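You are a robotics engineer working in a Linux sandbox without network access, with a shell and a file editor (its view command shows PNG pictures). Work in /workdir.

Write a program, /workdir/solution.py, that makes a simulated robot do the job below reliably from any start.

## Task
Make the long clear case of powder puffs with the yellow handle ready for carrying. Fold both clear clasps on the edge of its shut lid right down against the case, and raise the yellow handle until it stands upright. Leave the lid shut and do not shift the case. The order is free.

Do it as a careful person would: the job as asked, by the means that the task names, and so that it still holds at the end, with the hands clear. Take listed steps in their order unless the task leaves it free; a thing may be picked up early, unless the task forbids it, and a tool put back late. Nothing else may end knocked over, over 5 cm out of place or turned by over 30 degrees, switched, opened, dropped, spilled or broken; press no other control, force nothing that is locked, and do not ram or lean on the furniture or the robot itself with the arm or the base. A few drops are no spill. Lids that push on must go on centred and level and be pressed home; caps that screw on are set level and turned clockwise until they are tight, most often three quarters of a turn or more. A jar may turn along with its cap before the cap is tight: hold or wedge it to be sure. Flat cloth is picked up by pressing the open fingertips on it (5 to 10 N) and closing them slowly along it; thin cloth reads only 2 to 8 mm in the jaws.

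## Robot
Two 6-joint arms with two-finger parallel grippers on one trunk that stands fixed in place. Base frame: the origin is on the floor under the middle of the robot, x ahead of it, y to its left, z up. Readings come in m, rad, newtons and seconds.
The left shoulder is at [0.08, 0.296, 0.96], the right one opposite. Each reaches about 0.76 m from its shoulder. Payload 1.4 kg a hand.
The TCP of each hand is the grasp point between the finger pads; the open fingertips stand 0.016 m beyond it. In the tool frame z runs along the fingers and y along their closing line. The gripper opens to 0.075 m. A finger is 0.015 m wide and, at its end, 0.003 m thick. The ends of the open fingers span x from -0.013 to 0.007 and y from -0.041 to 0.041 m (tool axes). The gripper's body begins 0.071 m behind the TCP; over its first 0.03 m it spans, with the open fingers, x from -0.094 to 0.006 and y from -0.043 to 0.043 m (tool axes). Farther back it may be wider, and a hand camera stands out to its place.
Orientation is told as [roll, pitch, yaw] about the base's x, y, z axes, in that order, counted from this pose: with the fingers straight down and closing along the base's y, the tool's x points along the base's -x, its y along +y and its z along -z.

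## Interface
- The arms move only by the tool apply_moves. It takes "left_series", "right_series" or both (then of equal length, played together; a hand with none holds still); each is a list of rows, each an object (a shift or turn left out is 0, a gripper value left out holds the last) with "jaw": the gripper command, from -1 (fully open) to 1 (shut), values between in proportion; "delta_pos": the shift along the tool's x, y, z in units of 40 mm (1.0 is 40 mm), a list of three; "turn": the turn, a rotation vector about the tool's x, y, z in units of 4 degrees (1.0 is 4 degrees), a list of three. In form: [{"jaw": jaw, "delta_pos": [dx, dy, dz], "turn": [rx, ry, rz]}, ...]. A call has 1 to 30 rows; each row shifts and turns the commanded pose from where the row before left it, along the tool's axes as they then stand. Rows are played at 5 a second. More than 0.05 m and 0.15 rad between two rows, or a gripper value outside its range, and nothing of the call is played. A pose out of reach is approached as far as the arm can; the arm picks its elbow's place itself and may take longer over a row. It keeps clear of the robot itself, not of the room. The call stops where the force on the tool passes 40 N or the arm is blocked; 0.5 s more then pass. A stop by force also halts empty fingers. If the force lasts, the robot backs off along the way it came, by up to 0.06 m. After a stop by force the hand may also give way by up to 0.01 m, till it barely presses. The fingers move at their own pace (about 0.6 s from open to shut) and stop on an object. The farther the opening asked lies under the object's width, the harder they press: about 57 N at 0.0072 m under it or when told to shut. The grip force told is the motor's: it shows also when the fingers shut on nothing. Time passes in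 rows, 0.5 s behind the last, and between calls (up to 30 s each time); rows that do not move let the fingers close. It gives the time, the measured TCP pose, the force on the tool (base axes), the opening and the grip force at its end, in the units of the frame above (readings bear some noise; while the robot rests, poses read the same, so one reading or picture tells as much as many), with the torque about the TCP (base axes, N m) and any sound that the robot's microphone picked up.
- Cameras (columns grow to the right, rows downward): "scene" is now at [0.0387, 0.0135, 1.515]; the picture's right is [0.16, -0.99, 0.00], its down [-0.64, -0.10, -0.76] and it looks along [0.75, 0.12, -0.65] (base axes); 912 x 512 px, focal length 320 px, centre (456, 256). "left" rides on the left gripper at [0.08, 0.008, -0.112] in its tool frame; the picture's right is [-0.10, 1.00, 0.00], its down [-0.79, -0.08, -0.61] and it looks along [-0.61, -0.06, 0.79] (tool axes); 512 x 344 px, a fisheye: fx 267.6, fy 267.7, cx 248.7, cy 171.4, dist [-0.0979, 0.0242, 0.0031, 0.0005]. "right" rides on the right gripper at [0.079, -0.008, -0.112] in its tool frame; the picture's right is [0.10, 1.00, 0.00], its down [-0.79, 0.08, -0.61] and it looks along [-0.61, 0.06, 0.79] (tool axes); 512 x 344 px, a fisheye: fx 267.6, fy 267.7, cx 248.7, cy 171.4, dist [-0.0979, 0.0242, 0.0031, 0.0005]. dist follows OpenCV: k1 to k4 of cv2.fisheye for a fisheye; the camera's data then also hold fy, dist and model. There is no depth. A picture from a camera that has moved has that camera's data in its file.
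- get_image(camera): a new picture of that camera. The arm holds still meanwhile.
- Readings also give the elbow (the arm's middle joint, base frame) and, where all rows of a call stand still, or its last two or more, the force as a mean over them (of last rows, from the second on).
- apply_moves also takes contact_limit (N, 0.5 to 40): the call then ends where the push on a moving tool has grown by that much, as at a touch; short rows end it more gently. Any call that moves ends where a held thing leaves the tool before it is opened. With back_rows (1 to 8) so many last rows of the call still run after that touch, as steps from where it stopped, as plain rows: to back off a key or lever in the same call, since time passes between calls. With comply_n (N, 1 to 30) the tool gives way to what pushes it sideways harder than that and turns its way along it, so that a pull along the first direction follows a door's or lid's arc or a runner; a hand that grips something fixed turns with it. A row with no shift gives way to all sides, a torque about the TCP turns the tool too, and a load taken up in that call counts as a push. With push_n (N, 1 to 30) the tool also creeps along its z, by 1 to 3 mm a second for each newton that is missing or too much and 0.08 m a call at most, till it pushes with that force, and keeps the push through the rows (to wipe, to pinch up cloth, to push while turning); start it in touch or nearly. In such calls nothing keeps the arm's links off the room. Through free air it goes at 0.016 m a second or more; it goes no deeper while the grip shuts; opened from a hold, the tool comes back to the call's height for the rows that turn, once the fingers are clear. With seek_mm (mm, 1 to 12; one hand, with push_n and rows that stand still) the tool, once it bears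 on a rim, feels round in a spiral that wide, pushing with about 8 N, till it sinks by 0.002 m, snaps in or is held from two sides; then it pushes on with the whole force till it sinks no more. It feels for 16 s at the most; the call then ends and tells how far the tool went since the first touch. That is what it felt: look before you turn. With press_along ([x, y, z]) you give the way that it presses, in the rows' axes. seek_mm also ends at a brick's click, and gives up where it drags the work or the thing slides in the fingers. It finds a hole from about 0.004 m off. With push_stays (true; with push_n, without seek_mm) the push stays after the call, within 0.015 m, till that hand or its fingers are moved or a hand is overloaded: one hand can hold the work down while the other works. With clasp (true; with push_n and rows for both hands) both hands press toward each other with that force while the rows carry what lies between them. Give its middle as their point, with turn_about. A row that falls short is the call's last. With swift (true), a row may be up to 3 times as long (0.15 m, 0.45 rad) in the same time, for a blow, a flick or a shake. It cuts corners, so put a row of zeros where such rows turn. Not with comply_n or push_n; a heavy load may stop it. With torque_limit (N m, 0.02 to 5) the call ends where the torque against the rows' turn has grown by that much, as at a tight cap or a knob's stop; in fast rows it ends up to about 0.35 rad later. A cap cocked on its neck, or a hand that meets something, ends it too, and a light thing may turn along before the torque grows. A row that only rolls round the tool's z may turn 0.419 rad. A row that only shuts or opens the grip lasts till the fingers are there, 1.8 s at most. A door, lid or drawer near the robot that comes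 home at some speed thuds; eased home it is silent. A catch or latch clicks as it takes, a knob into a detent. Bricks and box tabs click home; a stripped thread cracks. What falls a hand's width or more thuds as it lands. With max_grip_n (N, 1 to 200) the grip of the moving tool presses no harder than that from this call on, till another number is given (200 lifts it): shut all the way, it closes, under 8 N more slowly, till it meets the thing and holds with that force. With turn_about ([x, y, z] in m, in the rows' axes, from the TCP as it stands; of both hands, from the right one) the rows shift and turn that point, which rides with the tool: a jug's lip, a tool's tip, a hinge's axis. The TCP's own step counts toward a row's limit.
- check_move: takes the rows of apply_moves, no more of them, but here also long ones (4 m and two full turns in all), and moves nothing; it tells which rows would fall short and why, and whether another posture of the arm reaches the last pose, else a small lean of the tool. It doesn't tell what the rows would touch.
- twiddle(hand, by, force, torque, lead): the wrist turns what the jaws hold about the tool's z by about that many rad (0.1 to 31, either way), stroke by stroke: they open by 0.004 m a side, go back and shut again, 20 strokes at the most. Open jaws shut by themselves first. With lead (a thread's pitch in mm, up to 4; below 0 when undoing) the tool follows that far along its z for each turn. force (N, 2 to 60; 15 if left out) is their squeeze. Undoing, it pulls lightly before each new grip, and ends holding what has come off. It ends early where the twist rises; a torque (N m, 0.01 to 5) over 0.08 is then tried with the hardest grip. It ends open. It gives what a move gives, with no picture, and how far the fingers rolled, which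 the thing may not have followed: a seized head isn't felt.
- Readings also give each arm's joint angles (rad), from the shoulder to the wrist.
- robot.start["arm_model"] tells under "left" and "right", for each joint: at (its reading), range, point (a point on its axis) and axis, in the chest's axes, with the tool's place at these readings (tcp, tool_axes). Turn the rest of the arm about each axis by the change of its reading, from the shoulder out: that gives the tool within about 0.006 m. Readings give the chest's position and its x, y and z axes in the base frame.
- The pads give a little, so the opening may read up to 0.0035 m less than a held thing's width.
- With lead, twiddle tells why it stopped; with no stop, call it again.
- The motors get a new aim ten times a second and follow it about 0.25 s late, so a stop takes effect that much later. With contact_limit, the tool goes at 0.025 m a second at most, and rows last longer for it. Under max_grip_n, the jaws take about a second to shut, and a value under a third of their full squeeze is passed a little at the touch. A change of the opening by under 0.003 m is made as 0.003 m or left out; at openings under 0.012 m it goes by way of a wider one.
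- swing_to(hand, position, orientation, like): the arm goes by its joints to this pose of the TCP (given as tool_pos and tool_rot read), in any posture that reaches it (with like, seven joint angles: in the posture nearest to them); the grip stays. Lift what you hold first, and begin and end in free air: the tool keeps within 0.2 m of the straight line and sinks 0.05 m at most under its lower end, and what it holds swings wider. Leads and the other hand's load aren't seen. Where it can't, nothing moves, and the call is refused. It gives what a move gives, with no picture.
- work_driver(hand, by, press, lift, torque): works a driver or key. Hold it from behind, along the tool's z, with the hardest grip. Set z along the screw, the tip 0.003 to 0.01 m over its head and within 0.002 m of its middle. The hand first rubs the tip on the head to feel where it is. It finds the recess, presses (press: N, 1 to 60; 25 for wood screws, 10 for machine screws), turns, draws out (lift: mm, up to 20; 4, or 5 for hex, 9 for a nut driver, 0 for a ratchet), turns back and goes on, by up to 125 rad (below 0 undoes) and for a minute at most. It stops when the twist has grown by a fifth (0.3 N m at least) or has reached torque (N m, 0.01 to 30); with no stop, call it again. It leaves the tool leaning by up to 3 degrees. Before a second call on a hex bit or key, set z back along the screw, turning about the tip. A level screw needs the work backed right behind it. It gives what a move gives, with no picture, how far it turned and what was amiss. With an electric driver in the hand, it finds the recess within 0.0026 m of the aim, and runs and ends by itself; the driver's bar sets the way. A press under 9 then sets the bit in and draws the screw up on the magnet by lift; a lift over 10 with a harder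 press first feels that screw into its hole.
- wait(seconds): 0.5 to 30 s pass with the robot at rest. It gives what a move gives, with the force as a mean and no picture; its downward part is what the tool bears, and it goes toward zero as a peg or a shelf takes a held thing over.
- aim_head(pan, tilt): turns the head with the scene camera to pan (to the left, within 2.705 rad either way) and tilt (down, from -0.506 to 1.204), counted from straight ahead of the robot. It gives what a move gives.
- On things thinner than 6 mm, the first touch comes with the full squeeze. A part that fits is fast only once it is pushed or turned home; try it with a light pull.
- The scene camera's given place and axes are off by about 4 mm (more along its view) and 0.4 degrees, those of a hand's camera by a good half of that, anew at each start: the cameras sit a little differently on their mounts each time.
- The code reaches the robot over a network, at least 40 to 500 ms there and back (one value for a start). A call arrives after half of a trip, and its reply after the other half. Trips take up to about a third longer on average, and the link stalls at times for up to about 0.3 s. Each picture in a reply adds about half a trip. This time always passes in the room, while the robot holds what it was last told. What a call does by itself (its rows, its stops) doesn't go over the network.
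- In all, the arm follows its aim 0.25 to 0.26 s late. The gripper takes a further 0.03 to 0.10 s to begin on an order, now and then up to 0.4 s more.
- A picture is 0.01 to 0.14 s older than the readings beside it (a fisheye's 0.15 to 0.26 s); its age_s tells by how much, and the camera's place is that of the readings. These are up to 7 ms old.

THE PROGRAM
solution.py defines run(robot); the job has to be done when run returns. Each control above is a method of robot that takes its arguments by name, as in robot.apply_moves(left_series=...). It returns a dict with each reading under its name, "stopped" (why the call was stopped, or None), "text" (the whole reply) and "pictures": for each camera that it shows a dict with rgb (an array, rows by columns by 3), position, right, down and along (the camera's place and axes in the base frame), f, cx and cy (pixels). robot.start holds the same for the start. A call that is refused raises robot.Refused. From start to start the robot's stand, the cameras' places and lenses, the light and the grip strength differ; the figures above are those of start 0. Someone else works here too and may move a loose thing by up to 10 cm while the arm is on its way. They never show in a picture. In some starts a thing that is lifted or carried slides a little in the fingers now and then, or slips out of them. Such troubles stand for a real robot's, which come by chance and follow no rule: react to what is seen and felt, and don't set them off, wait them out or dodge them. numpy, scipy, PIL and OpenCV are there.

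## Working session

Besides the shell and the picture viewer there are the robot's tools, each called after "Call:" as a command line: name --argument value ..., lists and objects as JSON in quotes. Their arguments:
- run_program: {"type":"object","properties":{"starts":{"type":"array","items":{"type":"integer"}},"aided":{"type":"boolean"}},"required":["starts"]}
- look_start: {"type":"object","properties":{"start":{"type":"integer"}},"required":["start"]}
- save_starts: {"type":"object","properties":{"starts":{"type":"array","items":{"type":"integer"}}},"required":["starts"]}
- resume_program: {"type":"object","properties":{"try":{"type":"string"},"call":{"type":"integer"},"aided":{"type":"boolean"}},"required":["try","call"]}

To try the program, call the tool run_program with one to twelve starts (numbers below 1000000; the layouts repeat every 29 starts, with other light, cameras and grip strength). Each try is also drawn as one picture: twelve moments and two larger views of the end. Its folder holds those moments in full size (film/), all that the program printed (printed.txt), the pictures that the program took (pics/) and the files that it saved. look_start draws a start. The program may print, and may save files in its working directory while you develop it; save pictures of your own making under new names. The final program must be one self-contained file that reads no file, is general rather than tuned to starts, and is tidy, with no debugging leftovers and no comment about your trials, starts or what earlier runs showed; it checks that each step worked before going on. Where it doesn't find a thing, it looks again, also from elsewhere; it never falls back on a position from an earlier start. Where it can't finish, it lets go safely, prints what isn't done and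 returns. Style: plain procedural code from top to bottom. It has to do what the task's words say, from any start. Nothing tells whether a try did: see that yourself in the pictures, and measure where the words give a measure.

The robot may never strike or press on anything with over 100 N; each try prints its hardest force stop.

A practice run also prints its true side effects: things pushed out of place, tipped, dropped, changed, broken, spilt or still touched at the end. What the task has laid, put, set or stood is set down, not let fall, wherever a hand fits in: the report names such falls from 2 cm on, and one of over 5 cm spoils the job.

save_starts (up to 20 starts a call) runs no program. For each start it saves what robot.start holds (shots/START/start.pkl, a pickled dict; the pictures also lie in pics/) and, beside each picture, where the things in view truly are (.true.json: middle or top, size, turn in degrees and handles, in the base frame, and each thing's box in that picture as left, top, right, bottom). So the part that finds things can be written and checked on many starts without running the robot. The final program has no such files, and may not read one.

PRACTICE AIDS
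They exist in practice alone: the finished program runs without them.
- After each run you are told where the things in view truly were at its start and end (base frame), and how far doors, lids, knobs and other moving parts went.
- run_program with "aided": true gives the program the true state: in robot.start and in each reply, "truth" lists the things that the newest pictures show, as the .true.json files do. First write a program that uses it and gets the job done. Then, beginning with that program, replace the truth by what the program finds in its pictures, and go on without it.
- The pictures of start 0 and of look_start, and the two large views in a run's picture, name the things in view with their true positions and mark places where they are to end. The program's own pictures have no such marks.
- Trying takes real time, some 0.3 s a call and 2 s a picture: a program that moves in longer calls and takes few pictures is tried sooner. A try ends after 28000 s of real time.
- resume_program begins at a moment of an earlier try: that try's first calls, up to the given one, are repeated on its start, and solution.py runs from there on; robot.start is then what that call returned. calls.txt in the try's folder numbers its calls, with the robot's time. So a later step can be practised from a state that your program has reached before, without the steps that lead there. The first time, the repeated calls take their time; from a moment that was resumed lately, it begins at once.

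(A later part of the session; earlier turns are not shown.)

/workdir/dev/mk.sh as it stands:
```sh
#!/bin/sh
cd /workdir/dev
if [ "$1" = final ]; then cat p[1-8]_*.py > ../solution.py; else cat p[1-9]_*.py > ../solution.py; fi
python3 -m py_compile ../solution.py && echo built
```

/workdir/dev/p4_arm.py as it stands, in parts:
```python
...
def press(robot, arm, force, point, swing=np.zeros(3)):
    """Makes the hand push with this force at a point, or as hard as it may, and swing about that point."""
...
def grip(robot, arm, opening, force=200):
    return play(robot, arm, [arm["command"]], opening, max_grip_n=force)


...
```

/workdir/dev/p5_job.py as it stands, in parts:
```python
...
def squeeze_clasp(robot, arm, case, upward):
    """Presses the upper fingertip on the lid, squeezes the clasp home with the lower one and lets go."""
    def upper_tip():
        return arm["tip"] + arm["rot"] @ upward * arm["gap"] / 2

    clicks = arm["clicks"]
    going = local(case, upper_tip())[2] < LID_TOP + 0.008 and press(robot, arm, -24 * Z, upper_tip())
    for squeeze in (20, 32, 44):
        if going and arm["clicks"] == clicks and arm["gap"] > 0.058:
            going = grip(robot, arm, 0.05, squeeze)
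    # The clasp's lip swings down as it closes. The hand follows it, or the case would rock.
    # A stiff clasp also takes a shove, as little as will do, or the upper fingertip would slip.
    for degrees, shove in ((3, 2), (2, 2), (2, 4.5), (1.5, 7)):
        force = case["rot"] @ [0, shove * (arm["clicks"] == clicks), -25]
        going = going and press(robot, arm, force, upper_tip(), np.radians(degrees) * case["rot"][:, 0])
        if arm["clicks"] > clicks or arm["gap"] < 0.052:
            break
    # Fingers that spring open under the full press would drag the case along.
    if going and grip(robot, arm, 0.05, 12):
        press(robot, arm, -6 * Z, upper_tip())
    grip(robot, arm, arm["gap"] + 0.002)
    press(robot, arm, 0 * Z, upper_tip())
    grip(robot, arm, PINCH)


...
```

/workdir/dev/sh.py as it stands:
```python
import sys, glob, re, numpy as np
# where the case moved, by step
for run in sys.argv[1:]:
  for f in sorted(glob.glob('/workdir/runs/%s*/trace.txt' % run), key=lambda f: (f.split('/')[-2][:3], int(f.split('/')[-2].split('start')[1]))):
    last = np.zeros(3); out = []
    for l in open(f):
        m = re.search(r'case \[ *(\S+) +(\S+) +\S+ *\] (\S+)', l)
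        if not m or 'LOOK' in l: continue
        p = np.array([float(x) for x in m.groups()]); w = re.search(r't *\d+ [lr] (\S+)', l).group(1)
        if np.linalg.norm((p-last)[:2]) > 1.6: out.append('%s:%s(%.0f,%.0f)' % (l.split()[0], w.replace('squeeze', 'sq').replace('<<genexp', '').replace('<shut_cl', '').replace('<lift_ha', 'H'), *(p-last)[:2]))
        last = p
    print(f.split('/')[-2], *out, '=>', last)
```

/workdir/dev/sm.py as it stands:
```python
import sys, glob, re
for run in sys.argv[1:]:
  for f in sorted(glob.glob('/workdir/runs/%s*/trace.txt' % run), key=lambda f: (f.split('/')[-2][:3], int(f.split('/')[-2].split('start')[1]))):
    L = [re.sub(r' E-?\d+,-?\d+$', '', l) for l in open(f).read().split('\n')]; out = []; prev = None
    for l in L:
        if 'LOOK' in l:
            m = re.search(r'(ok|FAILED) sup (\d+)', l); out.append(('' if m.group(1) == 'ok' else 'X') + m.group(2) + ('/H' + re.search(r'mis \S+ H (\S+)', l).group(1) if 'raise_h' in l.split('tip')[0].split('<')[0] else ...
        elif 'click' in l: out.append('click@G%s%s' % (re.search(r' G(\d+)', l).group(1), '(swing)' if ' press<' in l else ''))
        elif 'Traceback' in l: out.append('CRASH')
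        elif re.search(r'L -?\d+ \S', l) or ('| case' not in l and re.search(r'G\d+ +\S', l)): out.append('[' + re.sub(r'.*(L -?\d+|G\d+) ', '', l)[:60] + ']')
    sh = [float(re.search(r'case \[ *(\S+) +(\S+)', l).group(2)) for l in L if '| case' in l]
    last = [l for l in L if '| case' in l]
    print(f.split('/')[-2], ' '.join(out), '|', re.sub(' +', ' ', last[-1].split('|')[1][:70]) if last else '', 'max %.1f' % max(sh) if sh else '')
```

```bash
cd /workdir/runs && ls 037_start3163 037_start3163/film; cat 037_start3163/calls.txt | sed -n 1,70p | cut -c1-220; echo; cat 038_start3163/trace.txt | cut -c1-210 | sed -n 1,60p
```

```text
037_start3163:
calls.txt
film
film.png
pics
printed.txt
solution.py

037_start3163/film:
00_0s.png
01_12s.png
02_25s.png
03_36s.png
04_49s.png
05_63s.png
06_69s.png
07_82s.png
08_94s.png
09_106s.png
10_125s.png
11_135s.png
1 1.3 s check_move
2 4.4 s apply_moves
3 7.3 s apply_moves
4 7.5 s get_image
5 8.3 s check_move
6 12.2 s apply_moves
7 12.4 s get_image
8 13.9 s apply_moves
9 14.1 s get_image
10 17.5 s apply_moves
11 21.8 s apply_moves
12 25.1 s apply_moves
13 30.9 s apply_moves
14 32.0 s apply_moves
15 33.1 s apply_moves
16 35.2 s apply_moves
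17 36.3 s apply_moves
18 39.0 s apply_moves
19 40.5 s apply_moves
20 42.2 s apply_moves
21 43.5 s apply_moves
22 46.0 s apply_moves
23 46.6 s check_move
24 48.7 s apply_moves
25 49.8 s apply_moves
26 50.0 s get_image
27 51.5 s apply_moves
28 51.7 s get_image
29 55.0 s apply_moves
30 59.5 s apply_moves
31 63.2 s apply_moves
32 69.1 s apply_moves
33 70.2 s apply_moves
34 71.1 s apply_moves
35 72.2 s apply_moves
36 73.3 s apply_moves
37 74.4 s apply_moves
38 76.9 s apply_moves
39 82.0 s apply_moves
40 85.3 s apply_moves
41 85.5 s get_image
42 88.7 s apply_moves
43 88.8 s get_image
44 90.4 s apply_moves
45 90.5 s get_image
46 93.7 s apply_moves
47 93.9 s get_image
48 95.5 s apply_moves
49 95.7 s get_image
50 98.0 s apply_moves
51 100.2 s apply_moves
52 104.4 s apply_moves
53 105.6 s apply_moves
54 106.9 s apply_moves
55 110.0 s apply_moves
56 110.1 s get_image
57 116.2 s apply_moves
58 117.5 s apply_moves
59 118.8 s apply_moves
60 119.0 s get_image
61 124.8 s apply_moves
62 126.3 s apply_moves
63 127.6 s apply_moves
64 127.8 s get_image
65 134.7 s apply_moves

find (array([540.4,  53.2, 841.3]), 92)
  2 t  4 l move<park       tip [-425.6   28.8  143.6] off [-2.1  1.5 -1.5] F [ 1. -0.  2.] gap 75.0 G0 | case [0. 0. 0.] 0.0 H -0 C [74.8 75. ] L -0
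  3 t  7 r move<settle     tip [  -0.7 -101.7   77. ] off [-0.7 -1.7 -3. ] F [-1. -2.  1.] gap 75.0 G0 | case [0. 0. 0.] 0.0 H -0 C [74.8 75. ] L -0
  4 t  8 r move<settle     tip [  -0.5 -100.8   78.4] off [-0.5 -0.8 -1.6] F [ 0.  0. -1.] gap 75.0 G0 | case [0. 0. 0.] 0.0 H -0 C [74.8 75. ] L -0
  5   LOOK survey<shut_cl  tip [  -1.3 -114.3   78.7] ok sup 92 mis 0.41 H -0 err [  3.8  -2.5 -11.9] [-2.5 -1.7 -1.5] | case [0. 0. 0.] 0.0 H -0 C [74.8 74.8] L -0
  7 t 13 r move<settle     tip [-80.6 -43.6  47.1] off [ 1.9 -0.4 -1. ] F [-1. -1.  1.] gap 68.0 G0 | case [0. 0. 0.] 0.0 H -0 C [74.8 74.8] L -0
  8   LOOK shut_cl         tip [-78.5 -41.2  47.6] ok sup 81 mis 0.44 H -0 err [  8.5   0.7 -16.8] [-2.5 -2.7 -1.6] | case [0. 0. 0.] 0.0 H -0 C [74.8 74.8] L -0
  9 t 14 r move<settle     tip [-81.8 -39.6  24.7] off [ 0.7 -0.4  0.7] F [-0. -0.  2.] gap 68.0 G0 | case [0. 0. 0.] 0.0 H -0 C [74.8 74.8] L -0
 10   LOOK shut_cl         tip [-82.  -38.9  25.2] ok sup 68 mis 0.40 H -0 err [  9.5   0.6 -16.5] [-2.4 -2.8 -1.6] | case [0. 0. 0.] 0.0 H -0 C [74.8 74.8] L -0
 11 t 18 r move<<genexp    tip [-81.2 -30.7 -11.8] off [ 1.3 -0.5  0.2] F [ 0. -5.  1.] gap 68.0 G0 | case [0. 0. 0.] -0.4 H -0 C [11.1 74.8] L -0
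 12 t 22 r move<<genexp    tip [-82.  -34.6 -24.2] off [0.5 1.6 2.8] F [ 0. -3.  2.] gap 68.0 G0 | case [0. 0. 0.] -0.4 H -0 C [11.2 74.8] L -0
 13 t 25 r press<squeeze   tip [-83.  -43.1 -37.1] off [ -0.5  -6.9 -10.1] F [-1.  0. 21.] gap 68.9 G5 | case [0. 0. 0.] -0.4 H -0 C [11.2 74.8] L -0 E153,92
 14 t 31 r grip<squeeze    tip [-82.1 -41.1 -36.2] off [ 0.4 -4.9 -9.3] F [-2. -3. 20.] gap 64.3 G16 | case [0. 0. 0.] -0.4 H -0 C [10.1 74.8] L -0 E151,94
 15 t 33 r grip<squeeze    tip [-82.3 -40.6 -36.4] off [ 0.2 -4.4 -9.4] F [-1. -0. 20.] gap 63.8 G30 | case [0. 0. 0.] -0.4 H -0 C [ 9.2 74.8] L -0 E151,91
 16 t 34 r grip<squeeze    tip [-81.7 -40.4 -36.3] off [ 0.8 -4.2 -9.3] F [-2. -3. 21.] gap 63.5 G41 | case [0.  1.4 0. ] -0.4 H -0 C [ 8.1 74.8] L -0 E152,89
 17 t 36 r press<squeeze   tip [-85.1 -40.8 -41.6] off [ -2.6  -4.6 -14.6] F [-0. -2. 23.] gap 61.0 G38 | case [0.  1.4 0. ] -0.4 H -0 C [-0.  74.8] L -0 heard: click E160,97
 18 t 37 r grip<squeeze    tip [-85.3 -40.8 -41.8] off [ -2.8  -4.7 -14.9] F [-1. -1. 23.] gap 61.3 G12 | case [0.  1.4 0. ] -0.4 H -0 C [-0.  74.8] L -0 E159,96
 19 t 40 r press<squeeze   tip [-81.6 -32.2 -27.9] off [ 0.9  4.  -0.9] F [-2. -4.  7.] gap 61.2 G12 | case [0.  1.4 0. ] -0.4 H -0 C [-0.  74.8] L -0 E52,22
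 20 t 41 r grip<squeeze    tip [-81.5 -32.  -28.2] off [ 1.   4.2 -1.2] F [-1. -1.  7.] gap 63.8 G2 | case [0.  1.4 0. ] -0.4 H -0 C [-0.  74.8] L -0 E52,22
 21 t 43 r press<squeeze   tip [-81.2 -30.7 -24.9] off [1.3 5.5 2.1] F [1. 2. 0.] gap 63.5 G0 | case [0.  1.4 0. ] -0.4 H -0 C [-0.  74.8] L -0
 22 t 44 r grip<squeeze    tip [-81.8 -30.6 -25.1] off [0.7 5.5 1.9] F [ 0. -0.  1.] gap 68.5 G0 | case [0.  1.4 0. ] -0.4 H -0 C [-0.  74.8] L -0
 23 t 46 r move<shut_cl    tip [-83.4 -49.1  38.1] off [-0.9  0.   0.1] F [-1. -1. -2.] gap 68.5 G0 | case [0.  1.4 0. ] -0.4 H -0 C [-0.  74.8] L -0
 25 t 49 r move<settle     tip [ 70.6 -44.3  50.1] off [ 1.1 -1.1  2.1] F [-3. -6. -0.] gap 68.5 G0 | case [0.  1.4 0. ] -0.4 H -0 C [-0.  74.8] L -0
 26   LOOK shut_cl         tip [ 63.7 -41.3  45.9] ok sup 53 mis 0.52 H -0 err [  1.2   1.  -13.2] [-3.1 -1.9 -1.6] | case [0.  1.4 0. ] -0.4 H -0 C [-0.  74.7] L -0
 27 t 51 r move<settle     tip [ 69.6 -39.2  23.3] off [ 0.1 -0.  -0.7] F [2. 3. 2.] gap 68.5 G0 | case [0.  1.4 0. ] -0.4 H -0 C [-0.  74.7] L -0
 28   LOOK shut_cl         tip [ 68.8 -37.8  24. ] ok sup 51 mis 0.47 H -0 err [  1.2   1.  -12.5] [-3.1 -1.8 -1.5] | case [0.  1.4 0. ] -0.4 H -0 C [-0.  74.7] L -0
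 29 t 54 r move<<genexp    tip [ 69.  -32.1 -11.8] off [-0.5 -2.   0.2] F [-5. -8.  1.] gap 68.5 G0 | case [0.  1.4 0. ] -0.4 H -0 C [-0.  10.7] L -0
 30 t 58 r move<<genexp    tip [ 70.6 -33.9 -23.2] off [1.1 2.3 3.8] F [-2. -5.  2.] gap 68.5 G0 | case [0.  1.4 0. ] -0.4 H -0 C [-0. 11.] L -0
 31 t 61 r press<squeeze   tip [ 69.1 -41.  -35.6] off [-0.4 -4.8 -8.6] F [ 1.  1. 20.] gap 69.4 G5 | case [0.  1.4 0. ] -0.4 H -0 C [-0. 11.] L -0 E151,93
 32 t 67 r grip<squeeze    tip [ 69.4 -39.3 -35. ] off [-0.1 -3.1 -8.1] F [-3. -1. 21.] gap 65.8 G17 | case [0.  1.4 0. ] -0.4 H -0 C [-0.  9.] L -0 E151,91
 33 t 68 r grip<squeeze    tip [ 69.5 -39.1 -35.1] off [ 0.  -2.9 -8.1] F [-3. -3. 20.] gap 65.3 G31 | case [0.  1.4 0. ] -0.4 H -0 C [-0.   7.8] L -0 E150,93
 34 t 70 r grip<squeeze    tip [ 70.7 -37.2 -34.2] off [ 1.2 -1.  -7.2] F [-2. -2. 20.] gap 60.0 G42 | case [1.4 5.7 0. ] -0.4 H -0 C [-0. -0.] L -0 heard: click E151,92
 35 t 72 r press<squeeze   tip [ 69.  -40.3 -38.6] off [ -0.5  -4.1 -11.6] F [-1. -4. 23.] gap 56.4 G32 | case [1.4 5.7 0. ] -0.4 H -0 C [-0. -0.] L -0 E168,97
 36 t 74 r grip<squeeze    tip [ 69.2 -40.1 -37.9] off [ -0.3  -4.  -11. ] F [-1. -2. 24.] gap 56.6 G12 | case [1.4 5.7 0. ] -0.4 H -0 C [-0. -0.] L -0 E169,95
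 37 t 76 r press<squeeze   tip [ 72.2 -33.7 -24.7] off [2.7 2.4 2.3] F [2. 1. 9.] gap 56.4 G10 | case [1.4 5.7 0. ] -0.4 H -0 C [-0. -0.] L -0 E61,23
 38 t 78 r grip<squeeze    tip [ 72.1 -33.2 -25.6] off [2.6 3.  1.3] F [-2. -4.  7.] gap 58.9 G2 | case [0.7 6.4 0. ] 0.0 H -0 C [-0. -0.] L -0 E58,26
 39 t 79 r press<squeeze   tip [ 72.  -31.1 -22.5] off [2.5 5.1 4.5] F [-2. -6.  3.] gap 58.7 G1 | case [1.4 7.1 0. ] 0.0 H -0 C [-0. -0.] L -0
 40 t 80 r grip<squeeze    tip [ 71.6 -31.8 -24.6] off [2.1 4.4 2.4] F [-2. -4.  1.] gap 67.7 G0 | case [1.4 7.1 0. ] 0.0 H -0 C [-0. -0.] L -0
 41 t 83 r move<shut_cl    tip [ 68.9 -48.2  37. ] off [-0.6  1.  -1. ] F [-0. -1. -2.] gap 67.6 G0 | case [1.4 7.1 0. ] 0.0 H -0 C [-0. -0.] L -0
 42 t 88 r move<park       tip [  85.1 -500.   177.1] off [1.3 1.3 2.4] F [2. 2. 1.] gap 74.6 G0 | case [1.4 7.1 0. ] 0.0 H -0 C [-0. -0.] L -0
 43 t 91 l move<settle     tip [-100.3   -1.3   77.7] off [-0.3 -1.3 -2.3] F [-3. -2. -1.] gap 75.0 G0 | case [1.4 7.1 0. ] 0.0 H -0 C [-0. -0.] L -0
 44   LOOK survey<raise_h  tip [-103.5  -17.2   96.4] ok sup 50 mis 0.56 H -0 err [-1.4 -2.5 -0.9] [1.4 0.9 1.8] | case [1.4 7.1 0. ] 0.0 H -0 C [-0. -0.] L -0
 45 t 95 l move<settle     tip [-1.2 24.4 45.7] off [-1.2  0.5  0.3] F [-4. -1.  1.] gap 30.2 G0 | case [1.4 7.1 0. ] 0.0 H -0 C [-0. -0.] L -0
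 46   LOOK lift_ha<raise_h tip [-0.6 22.8 45.7] ok sup 38 mis 0.48 H -0 err [-2.9  0.4 -1.6] [1.6 0.3 2.4] | case [1.4 7.1 0. ] 0.0 H -0 C [-0. -0.] L -0
 47 t 96 l move<settle     tip [ 0.4 23.6 30.8] off [ 0.4 -0.3  0.4] F [-0. -0.  2.] gap 30.2 G0 | case [1.4 7.1 0. ] 0.0 H -0 C [-0. -0.] L -0
 48   LOOK lift_ha<raise_h tip [ 3.3 22.3 29.2] ok sup 41 mis 0.45 H -1 err [-0.1 -0.5 -3.1] [-0.  -0.1 -0.2] | case [1.4 7.1 0. ] 0.0 H -0 C [-0. -0.] L -0
 49 t100 l move<settle     tip [-0.  35.2 30.1] off [-0.   0.7  0.4] F [-5. -2. -1.] gap 27.2 G0 | case [1.4 7.1 0. ] 0.0 H -0 C [-0. -0.] L -0
 50   LOOK lift_ha<raise_h tip [-0.4 35.1 29.4] ok sup 36 mis 0.51 H -1 err [-0.4 -0.5 -3.9] [ 0.7 -0.9  2.1] | case [1.4 7.1 0. ] 0.0 H -0 C [-0. -0.] L -0
 51 t101 l move<settle     tip [-0.3 34.1 10.9] off [-0.3 -0.5  0.1] F [-2. -1.  0.] gap 27.2 G0 | case [1.4 7.1 0. ] 0.0 H -0 C [-0. -0.] L -0
 52   LOOK lift_ha<raise_h tip [ 4.8 33.1  7.9] ok sup 41 mis 0.48 H -1 err [ 5.  -1.3 -6.9] [-0.7  0.2  0.3] | case [1.4 7.1 0. ] 0.0 H -0 C [-0. -0.] L -0
 53 t104 l move<lift_ha    tip [ 1.3 35.3 -8.1] off [1.3 0.9 1.1] F [ 3.  1. -1.] gap 23.2 G0 | case [1.4 7.1 0. ] 0.0 H -0 C [-0. -0.] L -0
 54 t105 l grip<lift_ha    tip [ 1.5 34.4 -8.1] off [ 1.5 -0.1  1.1] F [2. 1. 0.] gap 11.0 G19 | case [1.4 8.5 0. ] 0.0 H 0 C [-0. -0.] L -0
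 55 t109 l move<lift_ha    tip [ 4.6 22.2 22.2] off [0.5 0.4 2. ] F [1. 0. 2.] gap 11.0 G20 | case [4.2 9.9 0. ] 0.4 H 56 C [-0. -0.] L -0
 56 t111 l grip<lift_ha    tip [ 4.2 21.9 21.1] off [0.  0.1 0.9] F [-1.  0.  2.] gap 30.0 G0 | case [4.2 9.9 0. ] 0.4 H 56 C [-0. -0.] L -0
 57 t112 l move<lift_ha    tip [-1.9 14.6 34.7] off [1.1 0.5 0.2] F [ 3.  1. -1.] gap 30.0 G0 | case [4.2 9.9 0. ] 0.4 H 56 C [-0. -0.] L -0
 58 t115 l move<settle     tip [ 1.1  9.6 55. ] off [ 1.1 -0.4  0. ] F [-6. -3. -1.] gap 60.0 G0 | case [4.2 9.9 0. ] 0.4 H 56 C [-0. -0.] L -0
 59   LOOK raise_h         tip [-4.4  8.7 56.4] ok sup 41 mis 0.45 H 54 err [ 2.5  1.  -5.2] [-1.   1.2  0.2] | case [4.2 9.9 0. ] 0.4 H 56 C [-0. -0.] L -0
 60 t120 l move<push_ha    tip [  0.5 -26.   28.5] off [ 0.5  1.  -1.5] F [ 5.  2. -0.] gap 60.0 G0 | case [4.2 9.9 0. ] 0.4 H 87 C [-0. -0.] L -0
 61 t122 l move<push_ha    tip [  0.9 -10.1  28.1] off [ 0.9 -0.1 -1.9] F [-4. -2. -1.] gap 60.0 G0 | case [4.2 9.9 0. ] 0.4 H 87 C [-0. -0.] L -0
 62 t123 l move<settle     tip [ 0.4  9.6 53.3] off [ 0.4 -0.4 -1.7] F [-10.  -5.  -1.] gap 60.0 G0 | case [4.2 9.9 0. ] 0.4 H 87 C [-0. -0.] L -0
```

```bash
cd /workdir && cat > solution.py <<'EOF'
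def run(robot):
    print(robot.start["text"])
    for t in robot.start.get("truth", []):
        print(t)
    r = robot.get_image(camera="right")
    r = robot.get_image(camera="scene")
EOF
```

```text
(no output)
```

Call:
resume_program --try "037_start3163" --call 34 --aided true

```text
start 3163: the program ran to its end; ended at 72 s after 2 calls; force stops 1, the hardest at 40 N; side effects: puff case lid is still touched; picture: runs/039_start3163/film.png
truly, at the start (base frame, m): left clasp middle [0.455, 0.065, 0.817], turned to 74.8 degrees (shut 0.0, open 100.0); carry handle middle [0.572, 0.077, 0.829], turned to -0.0 degrees (shut 0.0, open 90.0); stained powder puff middle [0.46, 0.136, 0.779]; powder puff middle [0.468, 0.128, 0.778]; powder puff middle [0.478, 0.125, 0.779]; powder puff middle [0.484, 0.12, 0.78]; powder puff middle [0.492, 0.104, 0.777]; powder puff middle [0.501, 0.101, 0.776]; powder puff middle [0.508, 0.096, 0.78]; powder puff middle [0.51, 0.086, 0.777]; puff case lid middle [0.552, 0.057, 0.822], turned to -0.0 degrees (shut 0.0, open 184.0); powder puff middle [0.525, 0.084, 0.778]; powder puff middle [0.525, 0.071, 0.777]; powder puff middle [0.543, 0.068, 0.779]; powder puff middle [0.543, 0.057, 0.777]; puff case middle [0.55, 0.055, 0.779], turned -45.0 degrees
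truly, at the end (base frame, m): left clasp middle [0.469, 0.075, 0.807], turned to -0.0 degrees (shut 0.0, open 100.0); right clasp middle [0.579, -0.024, 0.807], turned to -0.0 degrees (shut 0.0, open 100.0); carry handle middle [0.581, 0.089, 0.829], turned to -0.0 degrees (shut 0.0, open 90.0); powder puff middle [0.631, -0.004, 0.778]; powder puff middle [0.615, 0.014, 0.775]; stained powder puff middle [0.599, 0.03, 0.777]; powder puff middle [0.587, 0.037, 0.776]; powder puff middle [0.614, 0.033, 0.782]; powder puff middle [0.584, 0.046, 0.777]; powder puff middle [0.581, 0.057, 0.778]; puff case lid middle [0.562, 0.068, 0.822], turned to -0.0 degrees (shut 0.0, open 184.0); powder puff middle [0.569, 0.058, 0.775]; powder puff middle [0.554, 0.067, 0.777]; puff case middle [0.56, 0.066, 0.779], turned -42.0 degrees; powder puff middle [0.556, 0.082, 0.779]; powder puff middle [0.541, 0.087, 0.778]
truly, parts that move: left clasp turns from 0 (shut) to 100 (open) degrees: 74.8 at the start, -0 to 74.8 on the way, -0 at the end; carry handle turns from 0 (shut) to 90 (open) degrees: -0 at the start, -0 to -0 on the way, -0 at the end; puff case lid turns from 0 (shut) to 184 (open) degrees: -0 at the start, -0 to -0 on the way, -0 at the end; powder compact lid turns from 0 (shut) to 125 (open) degrees: 110 at the start, 110 to 110 on the way, 110 at the end; right clasp turns from 0 (shut) to 100 (open) degrees: -0 at the start, -0 to -0 on the way, -0 at the end
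_open': [0.0, 90.0]}
{'name': 'powder puff', 'centre': [0.631, -0.004, 0.778], 'corners': [[0.647, 0.017, 0.784], [0.611, -0.016, 0.791], [0.616, -0.025, 0.772], [0.651, 0.008, 0.766]], 'top_z': 0.803}
{'name': 'powder puff', 'centre': [0.616, 0.016, 0.775], 'corners': [[0.633, 0.031, 0.774], [0.628, 0.036, 0.778], [0.599, 0.001, 0.777], [0.604, -0.003, 0.773]], 'top_z': 0.798}
{'name': 'stained powder puff', 'centre': [0.599, 0.03, 0.777], 'corners': [[0.616, 0.047, 0.777], [0.611, 0.052, 0.782], [0.582, 0.013, 0.778], [0.587, 0.009, 0.772]], 'top_z': 0.801}
{'name': 'powder puff', 'centre': [0.614, 0.033, 0.782], 'corners': [[0.635, 0.052, 0.775], [0.628, 0.06, 0.787], [0.592, 0.014, 0.788], [0.6, 0.007, 0.776]], 'top_z': 0.811}
{'name': 'powder puff', 'centre': [0.587, 0.038, 0.776], 'corners': [[0.604, 0.054, 0.774], [0.601, 0.057, 0.775], [0.57, 0.023, 0.772], [0.573, 0.019, 0.778]], 'top_z': 0.8}
{'name': 'powder puff', 'centre': [0.584, 0.047, 0.777], 'corners': [[0.603, 0.062, 0.782], [0.597, 0.066, 0.77], [0.565, 0.031, 0.772], [0.571, 0.028, 0.784]], 'top_z': 0.801}
{'name': 'powder puff', 'centre': [0.578, 0.054, 0.779], 'corners': [[0.598, 0.068, 0.784], [0.594, 0.075, 0.778], [0.558, 0.04, 0.773], [0.562, 0.034, 0.779]], 'top_z': 0.805}
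{'name': 'puff case lid', 'centre': [0.562, 0.068, 0.822], 'handles': [[0.529, 0.031, 0.817]], 'moves': 'turns', 'axis': [-0.74, 0.67, 0.0], 'pivot': [0.598, 0.107, 0.809], 'now': -0.0, 'shut_open': [0.0, 184.0]}
{'name': 'powder puff', 'centre': [0.57, 0.059, 0.775], 'corners': [[0.586, 0.073, 0.78], [0.58, 0.076, 0.77], [0.553, 0.044, 0.77], [0.555, 0.042, 0.779]], 'top_z': 0.797}
{'name': 'powder puff', 'centre': [0.554, 0.068, 0.777], 'corners': [[0.573, 0.084, 0.782], [0.568, 0.087, 0.776], [0.535, 0.052, 0.779], [0.54, 0.049, 0.778]], 'top_z': 0.802}
{'name': 'puff case', 'centre': [0.56, 0.066, 0.779], 'size': [0.267, 0.105, 0.059], 'yaw': -42.0, 'tilt': 0, 'foot_top_z': [0.75, 0.809]}
{'name': 'powder puff', 'centre': [0.556, 0.082, 0.779], 'corners': [[0.577, 0.098, 0.786], [0.571, 0.103, 0.773], [0.536, 0.066, 0.771], [0.542, 0.062, 0.785]], 'top_z': 0.805}
{'name': 'powder puff', 'centre': [0.541, 0.088, 0.778], 'corners': [[0.56, 0.103, 0.776], [0.556, 0.108, 0.782], [0.522, 0.072, 0.78], [0.526, 0.067, 0.773]], 'top_z': 0.803}
{'name': 'powder puff', 'centre': [0.54, 0.1, 0.777], 'corners': [[0.559, 0.117, 0.782], [0.556, 0.119, 0.781], [0.522, 0.082, 0.773], [0.525, 0.08, 0.773]], 'top_z': 0.802}
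```

```bash
cd /workdir/dev && ./mk.sh final; cd /workdir/runs/039_start3163 && ls . pics; head -30 printed.txt | cut -c1-300
```

```text
built
.:
calls.txt
film
film.png
pics
printed.txt
solution.py

pics:
047_right.json
047_right.png
048_scene.json
048_scene.png
t: 71.1
left_tool_pos: [0.2635, 0.3743, 1.0027]
left_tool_rot: [0.009, 0.011, 0.298]
left_contact_force: [0.3, -0.1, -0.1]
left_mean force: [-1.11, -0.2, 0.15]
left_ft_torque: [0.01, 0.01, 0.03]
left_finger_gap: 0.075
left_grasp_force: 0.0
left_joint angles: [-0.335, -0.033, 0.0, 1.77, 1.415, 1.581, -0.037]
left_elbow: [0.0711, 0.304, 1.2239]
right_tool_pos: [0.5789, -0.0235, 0.8322]
right_tool_rot: [0.655, 0.026, -0.745]
right_contact_force: [0.0, -0.3, 0.7]
right_mean force: [-2.61, -1.05, 20.84]
right_ft_torque: [0.1, -0.08, 0.08]
right_finger_gap: 0.0625
right_grasp_force: 0.1
right_joint angles: [0.337, 0.958, 0.0, 1.206, 0.389, 1.262, 1.185]
right_elbow: [0.2828, -0.2221, 1.1119]
right joints allow a turn about the tool's z of: [0.873, -3.316]
chest position: [-0.0002, -0.0002, 0.9601]
chest axes: [[1.0, 0.0, 0.0], [0.0, 1.0, 0.0], [0.0, 0.0, 1.0]]
head pan, tilt: [0.133, 1.063]
heard: click
stops so far: 1, the hardest at 40 N
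stopped in row 2 (right hand): the force on the tool passed its limit at 40 N (the readings are from after the stop); the commanded pose is now the measured one
{'name': 'left clasp', 'centre': [0.469, 0.075, 0.807], 'handles': [[0.467, 0.073, 0.797]], 'moves': 'turns', 'axis': [-0.74, 0.67, 0.0], 'pivot': [0.471, 0.078, 0.816], 'now': -0.0, 'shut_open': [0.0, 100.0]}
{'name': 'carry handle', 'centre': [0.581, 0.089, 0.829], 'handles': [[0.586, 0.094, 0.829]], 'moves': 'turns', 'axis': [0.74, -0.67, 0.0], 'pivot': [0.562, 0.068, 0.829], 'now': -0.0, 'shut_open': [0.0, 90.0]}
{'name': 'powder puff', 'centre': [0.631, -0.004, 0.778], 'corners': [[0.647, 0.017, 0.784], [0.611, -0.016, 0.791], [0.616, -0.025, 0.772], [0.651, 0.008, 0.766]], 'top_z': 0.803}
{'name': 'powder puff', 'centre': [0.616, 0.016, 0.775], 'corners': [[0.633, 0.031, 0.774], [0.628, 0.036, 0.778], [0.599, 0.001, 0.777], [0.604, -0.003, 0.773]], 'top_z': 0.798}
```

```bash
cd /workdir/dev && python3 sh.py 029 030 031 032 033 034 036 038 | cut -c1-220; python3 sm.py 029 030 031 032 033 034 036 038 | sed -E 's/ [0-9]+(\/H[0-9-]+)? / /g; s/ [0-9]+(\/H[0-9-]+)? / /g; s/ [0-9]+(\/H[0-9-]+)? / /g' | cut -c1-170
```

```text
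029_start0 16:grip<sq(0,3) 17:press<sq(1,-2) 56:moveH(4,3) => [3.5 7.8 1.2]
029_start8 61:gripH(1,1) 62:moveH(4,1) => [4.9 4.9 1.2]
029_start10 57:moveH(3,1) => [3.5 4.9 0.8]
029_start12 57:moveH(6,2) => [7.1 5.7 1.2]
030_start1 56:gripH(1,2) 57:moveH(3,2) => [3.5 6.4 0. ]
030_start5 17:move(0,2) => [0.  5.  1.1]
030_start17 55:moveH(-1,1) => [-1.4  4.2  0.4]
030_start19 => [1.4 4.2 0.4]
030_start22 54:moveH(1,2) => [0.7 4.9 0.4]
030_start24 33:grip<sq(-1,2) 54:moveH(6,4) => [5.7 8.5 0.8]
031_start30 => [2.8 2.8 0.4]
031_start31 56:moveH(-2,1) => [-1.4  2.8  0. ]
031_start32 => [0.  2.8 0.4]
031_start33 17:grip<sq(0,3) 57:gripH(1,2) 58:moveH(3,-2) => [4.2 4.2 2.8]
031_start34 19:move(-1,2) 62:moveH(2,-2) => [2.  4.  0.6]
031_start35 => [-0.7  3.5  0.8]
031_start36 54:gripH(1,2) 55:moveH(-4,-1) => [-2.8  4.2  0.8]
031_start37 29:move(-1,2) 57:gripH(1,1) 58:moveH(-3,-1) => [-1.4  7.1  0. ]
031_start38 55:moveH(-1,-2) => [-0.7  2.1  1.2]
031_start39 58:moveH(-4,1) => [-2.8  4.2  1.2]
031_start51 54:gripH(1,1) => [1.4 4.2 1.2]
031_start63 16:move(0,2) 34:move(0,2) 57:gripH(0,-2) 58:moveH(2,-2) => [2.  3.  0.6]
032_start0 31:grip<sq(0,3) 32:press<sq(1,-2) 56:grip<sq(-1,2) 91:moveH(2,1) => [2.1 7.8 0.8]
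032_start1 100:moveH(-4,-3) => [-2.8 -0.   1.2]
032_start2 82:moveH(2,-1) => [2.8 4.2 1.2]
032_start5 29:move(0,2) 30:move(-1,2) 97:moveH(-2,-3) => [-2.   3.   0.6]
032_start7 85:moveH(2,2) => [2.8 5.7 0.4]
032_start22 82:gripH(1,2) 83:moveH(4,2) => [ 4.2  5.7 -0.4]
036_start1 => [-1.4  1.4  1.2]
036_start5 17:move(0,2) 59:moveH(-2,-6) => [-1.   1.   1.7]
036_start24 33:grip<sq(0,3) 55:moveH(1,3) => [2.1 6.4 0.4]
036_start30 56:moveH(-1,-3) => [-0.7  0.7  0.8]
036_start33 15:grip<sq(1,2) 56:moveH(-1,-3) => [-0.7  2.1  2. ]
036_start613 54:moveH(-1,-3) => [-0.7  0.7  1.2]
038_start3163 34:grip<sq(1,4) 55:moveH(3,1) => [4.2 9.9 0.4]
029_start0 click@G40 click@G34(swing) 37/H86 |  case [3.5 7.8 0. ] 1.2 H C [-0. -0.] L -0 max 7.8
029_start8 click@G41(swing) click@G40(swing) 41/H89 |  case [4.9 4.9 0. ] 1.2 H C [-0. -0.] L -0 max 4.9
029_start10 click@G35(swing) click@G39(swing) 37/H91 |  case [3.5 4.9 0. ] 0.8 H C [-0. -0.] L -0 max 4.9
029_start12 click@G37(swing) click@G38(swing) |  case [7.1 5.7 0. ] 1.2 H C [-0. -0.] L -0 max 5.7
030_start1 click@G33(swing) click@G33(swing) 42/H86 |  case [3.5 6.4 0. ] 0.0 H C [-0. -0.] L -0 max 6.4
030_start5 click@G45(swing) click@G36(swing) |  case [0. 5. 0.] 1.1 H C [-0. -0.] L -0 max 7.0
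030_start17 click@G41(swing) click@G41(swing) 35/H87 |  case [-1.4 4.2 0. ] 0.4 H C [-0. -0.] L -0 max 4.2
030_start19 click@G37(swing) click@G48(swing) 38/H87 |  case [1.4 4.2 0. ] 0.4 H C [-0. -0.] L -0 max 4.2
030_start22 click@G33(swing) click@G35(swing) 41/H85 |  case [0.7 4.9 0. ] 0.4 H C [-0. -0.] L -0 max 4.9
030_start24 click@G45(swing) click@G42 |  case [5.7 8.5 0. ] 0.8 H C [-0. -0.] L -0 max 8.5
031_start30 click@G44(swing) click@G33(swing) 39 |  case [2.8 2.8 0. ] 0.4 H C [-0. -0.] L -0 max 2.8
031_start31 click@G35(swing) click@G36(swing) 34/H88 |  case [-1.4 2.8 0. ] 0.0 H C [-0. -0.] L -0 max 2.8
031_start32 click@G45(swing) click@G39(swing) 40/H89 |  case [0. 2.8 0. ] 0.4 H C [-0. -0.] L -0 max 3.5
031_start33 click@G45(swing) click@G41(swing) 42/H85 |  case [4.2 4.2 0. ] 2.8 H C [-0. -0.] L -0 max 5.7
031_start34 click@G34(swing) click@G33(swing) |  case [2. 4. 0.] 0.6 H C [-0. -0.] L -0 max 7.0
031_start35 click@G34(swing) click@G36(swing) |  case [-0.7 3.5 0. ] 0.8 H C [-0. -0.] L -0 max 4.9
031_start36 click@G38(swing) click@G37(swing) 35/H88 |  case [-2.8 4.2 0. ] 0.8 H C [-0. -0.] L -0 max 4.9
031_start37 click@G37(swing) click@G40(swing) [stopped in row (left hand): the held thing left the tool; ] |  case [-1.4 7.1 0. ] 0.0 H C [-0. -0.] L -0 max 8.5
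031_start38 click@G40(swing) click@G39(swing) |  case [-0.7 2.1 0. ] 1.2 H C [-0. -0.] L -0 max 4.2
031_start39 click@G36(swing) click@G34(swing) 38/H88 |  case [-2.8 4.2 0. ] 1.2 H C [-0. -0.] L -0 max 4.2
031_start51 click@G32(swing) click@G33(swing) 41/H89 |  case [1.4 4.2 0. ] 1.2 H C [-0. -0.] L -0 max 4.2
031_start63 click@G35(swing) click@G33(swing) 45/H92 |  case [2. 3. 0.] 0.6 H C [-0. -0.] L -0 max 7.0
032_start0 click@G39 click@G43(swing) X44 X39 40/H83 |  case [2.1 7.8 0. ] 0.8 H C [-0. -0.] L -0 max 7.8
032_start1 click@G42(swing) X63 click@G38(swing) X48 44 41/H79 |  case [-2.8 -0. 0. ] 1.2 H C [-0. -0.] L -0 max 2.8
032_start2 click@G40(swing) X75 click@G39(swing) 40 [stopped in row (left hand): the held thing left the tool; ] |  case [2.8 4.2 0. ] 1.2 H C [-0. -0.] L -0 max 4.9
032_start5 X87 click@G35(swing) click@G33(swing) [right hand out of reach, approached as far as the arm can: r] X41 46/H86 |  case [-2. 3. 0.] 0.6 H C [-0. -0.] L -0 max 
032_start7 click@G39(swing) click@G39(swing) X40 43/H85 |  case [2.8 5.7 0. ] 0.4 H C [-0. -0.] L -0 max 5.7
032_start22 click@G35(swing) click@G32(swing) X49 X38 39/H85 |  case [4.2 5.7 0. ] -0.4 H C [-0. -0.] L -0 max 5.7
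036_start1 click@G44(swing) click@G44(swing) 41/H87 |  case [-1.4 1.4 0. ] 1.2 H C [-0. -0.] L -0 max 1.4
036_start5 click@G33(swing) click@G36(swing) |  case [-1. 1. 0.] 1.7 H C [-0. -0.] L -0 max 7.0
036_start24 click@G48(swing) click@G42 |  case [2.1 6.4 0. ] 0.4 H C [-0. -0.] L -0 max 6.4
036_start30 click@G44(swing) click@G33(swing) 42/H87 |  case [-0.7 0.7 0. ] 0.8 H C [-0. -0.] L -0 max 3.5
036_start33 click@G35(swing) click@G43(swing) 44/H87 |  case [-0.7 2.1 0. ] 2.0 H C [-0. -0.] L -0 max 4.9
036_start613 click@G33(swing) click@G52(swing) 35/H88 |  case [-0.7 0.7 0. ] 1.2 H C [-0. -0.] L -0 max 3.5
038_start3163 click@G38(swing) click@G42 41/H86 |  case [4.2 9.9 0. ] 0.4 H C [-0. -0.] L -0 max 9.9
```

```bash
cd /workdir/dev && cp p5_job.py keep/p5_final2.py && cp p9_log.py keep/p9_full.py && python3 - <<'EOF'
s = open('p5_job.py').read()
old = s[s.index("    for squeeze in (20, 32, 44):"):s.index("    # Fingers that spring open")]
new = '''    # The clasp's lip swings down as it closes. The hand follows it, or the case would rock.
    # Squeeze and shove grow only as far as the clasp needs, or the upper fingertip would slip.
    for squeeze, degrees, shove in ((20, 0, 0), (32, 3, 2), (38, 2, 2), (44, 2, 4.5), (44, 1.5, 7)):
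        if going and arm["clicks"] == clicks and arm["gap"] > 0.058:
            going = grip(robot, arm, 0.05, squeeze)
        if going and degrees:
            force = case["rot"] @ [0, shove * (arm["clicks"] == clicks), -25]
            going = press(robot, arm, force, upper_tip(), np.radians(degrees) * case["rot"][:, 0])
            if arm["clicks"] > clicks or arm["gap"] < 0.052:
                break
'''
open('p5_job.py', 'w').write(s.replace(old, new))
EOF
echo "raise_handle = lambda *a: True" >> p9_log.py; ./mk.sh; cat tr.sh
```

```text
built
#!/bin/sh
# usage: tr.sh pattern runs...
p="$1"; shift
for d in "$@"; do for f in /workdir/runs/$d*/trace.txt; do echo "== $f"; grep -E "$p" $f | tr -s ' ' | sed 's/\[ /[/g; s/ \]/]/g' | cut -c1-190; done; done
```

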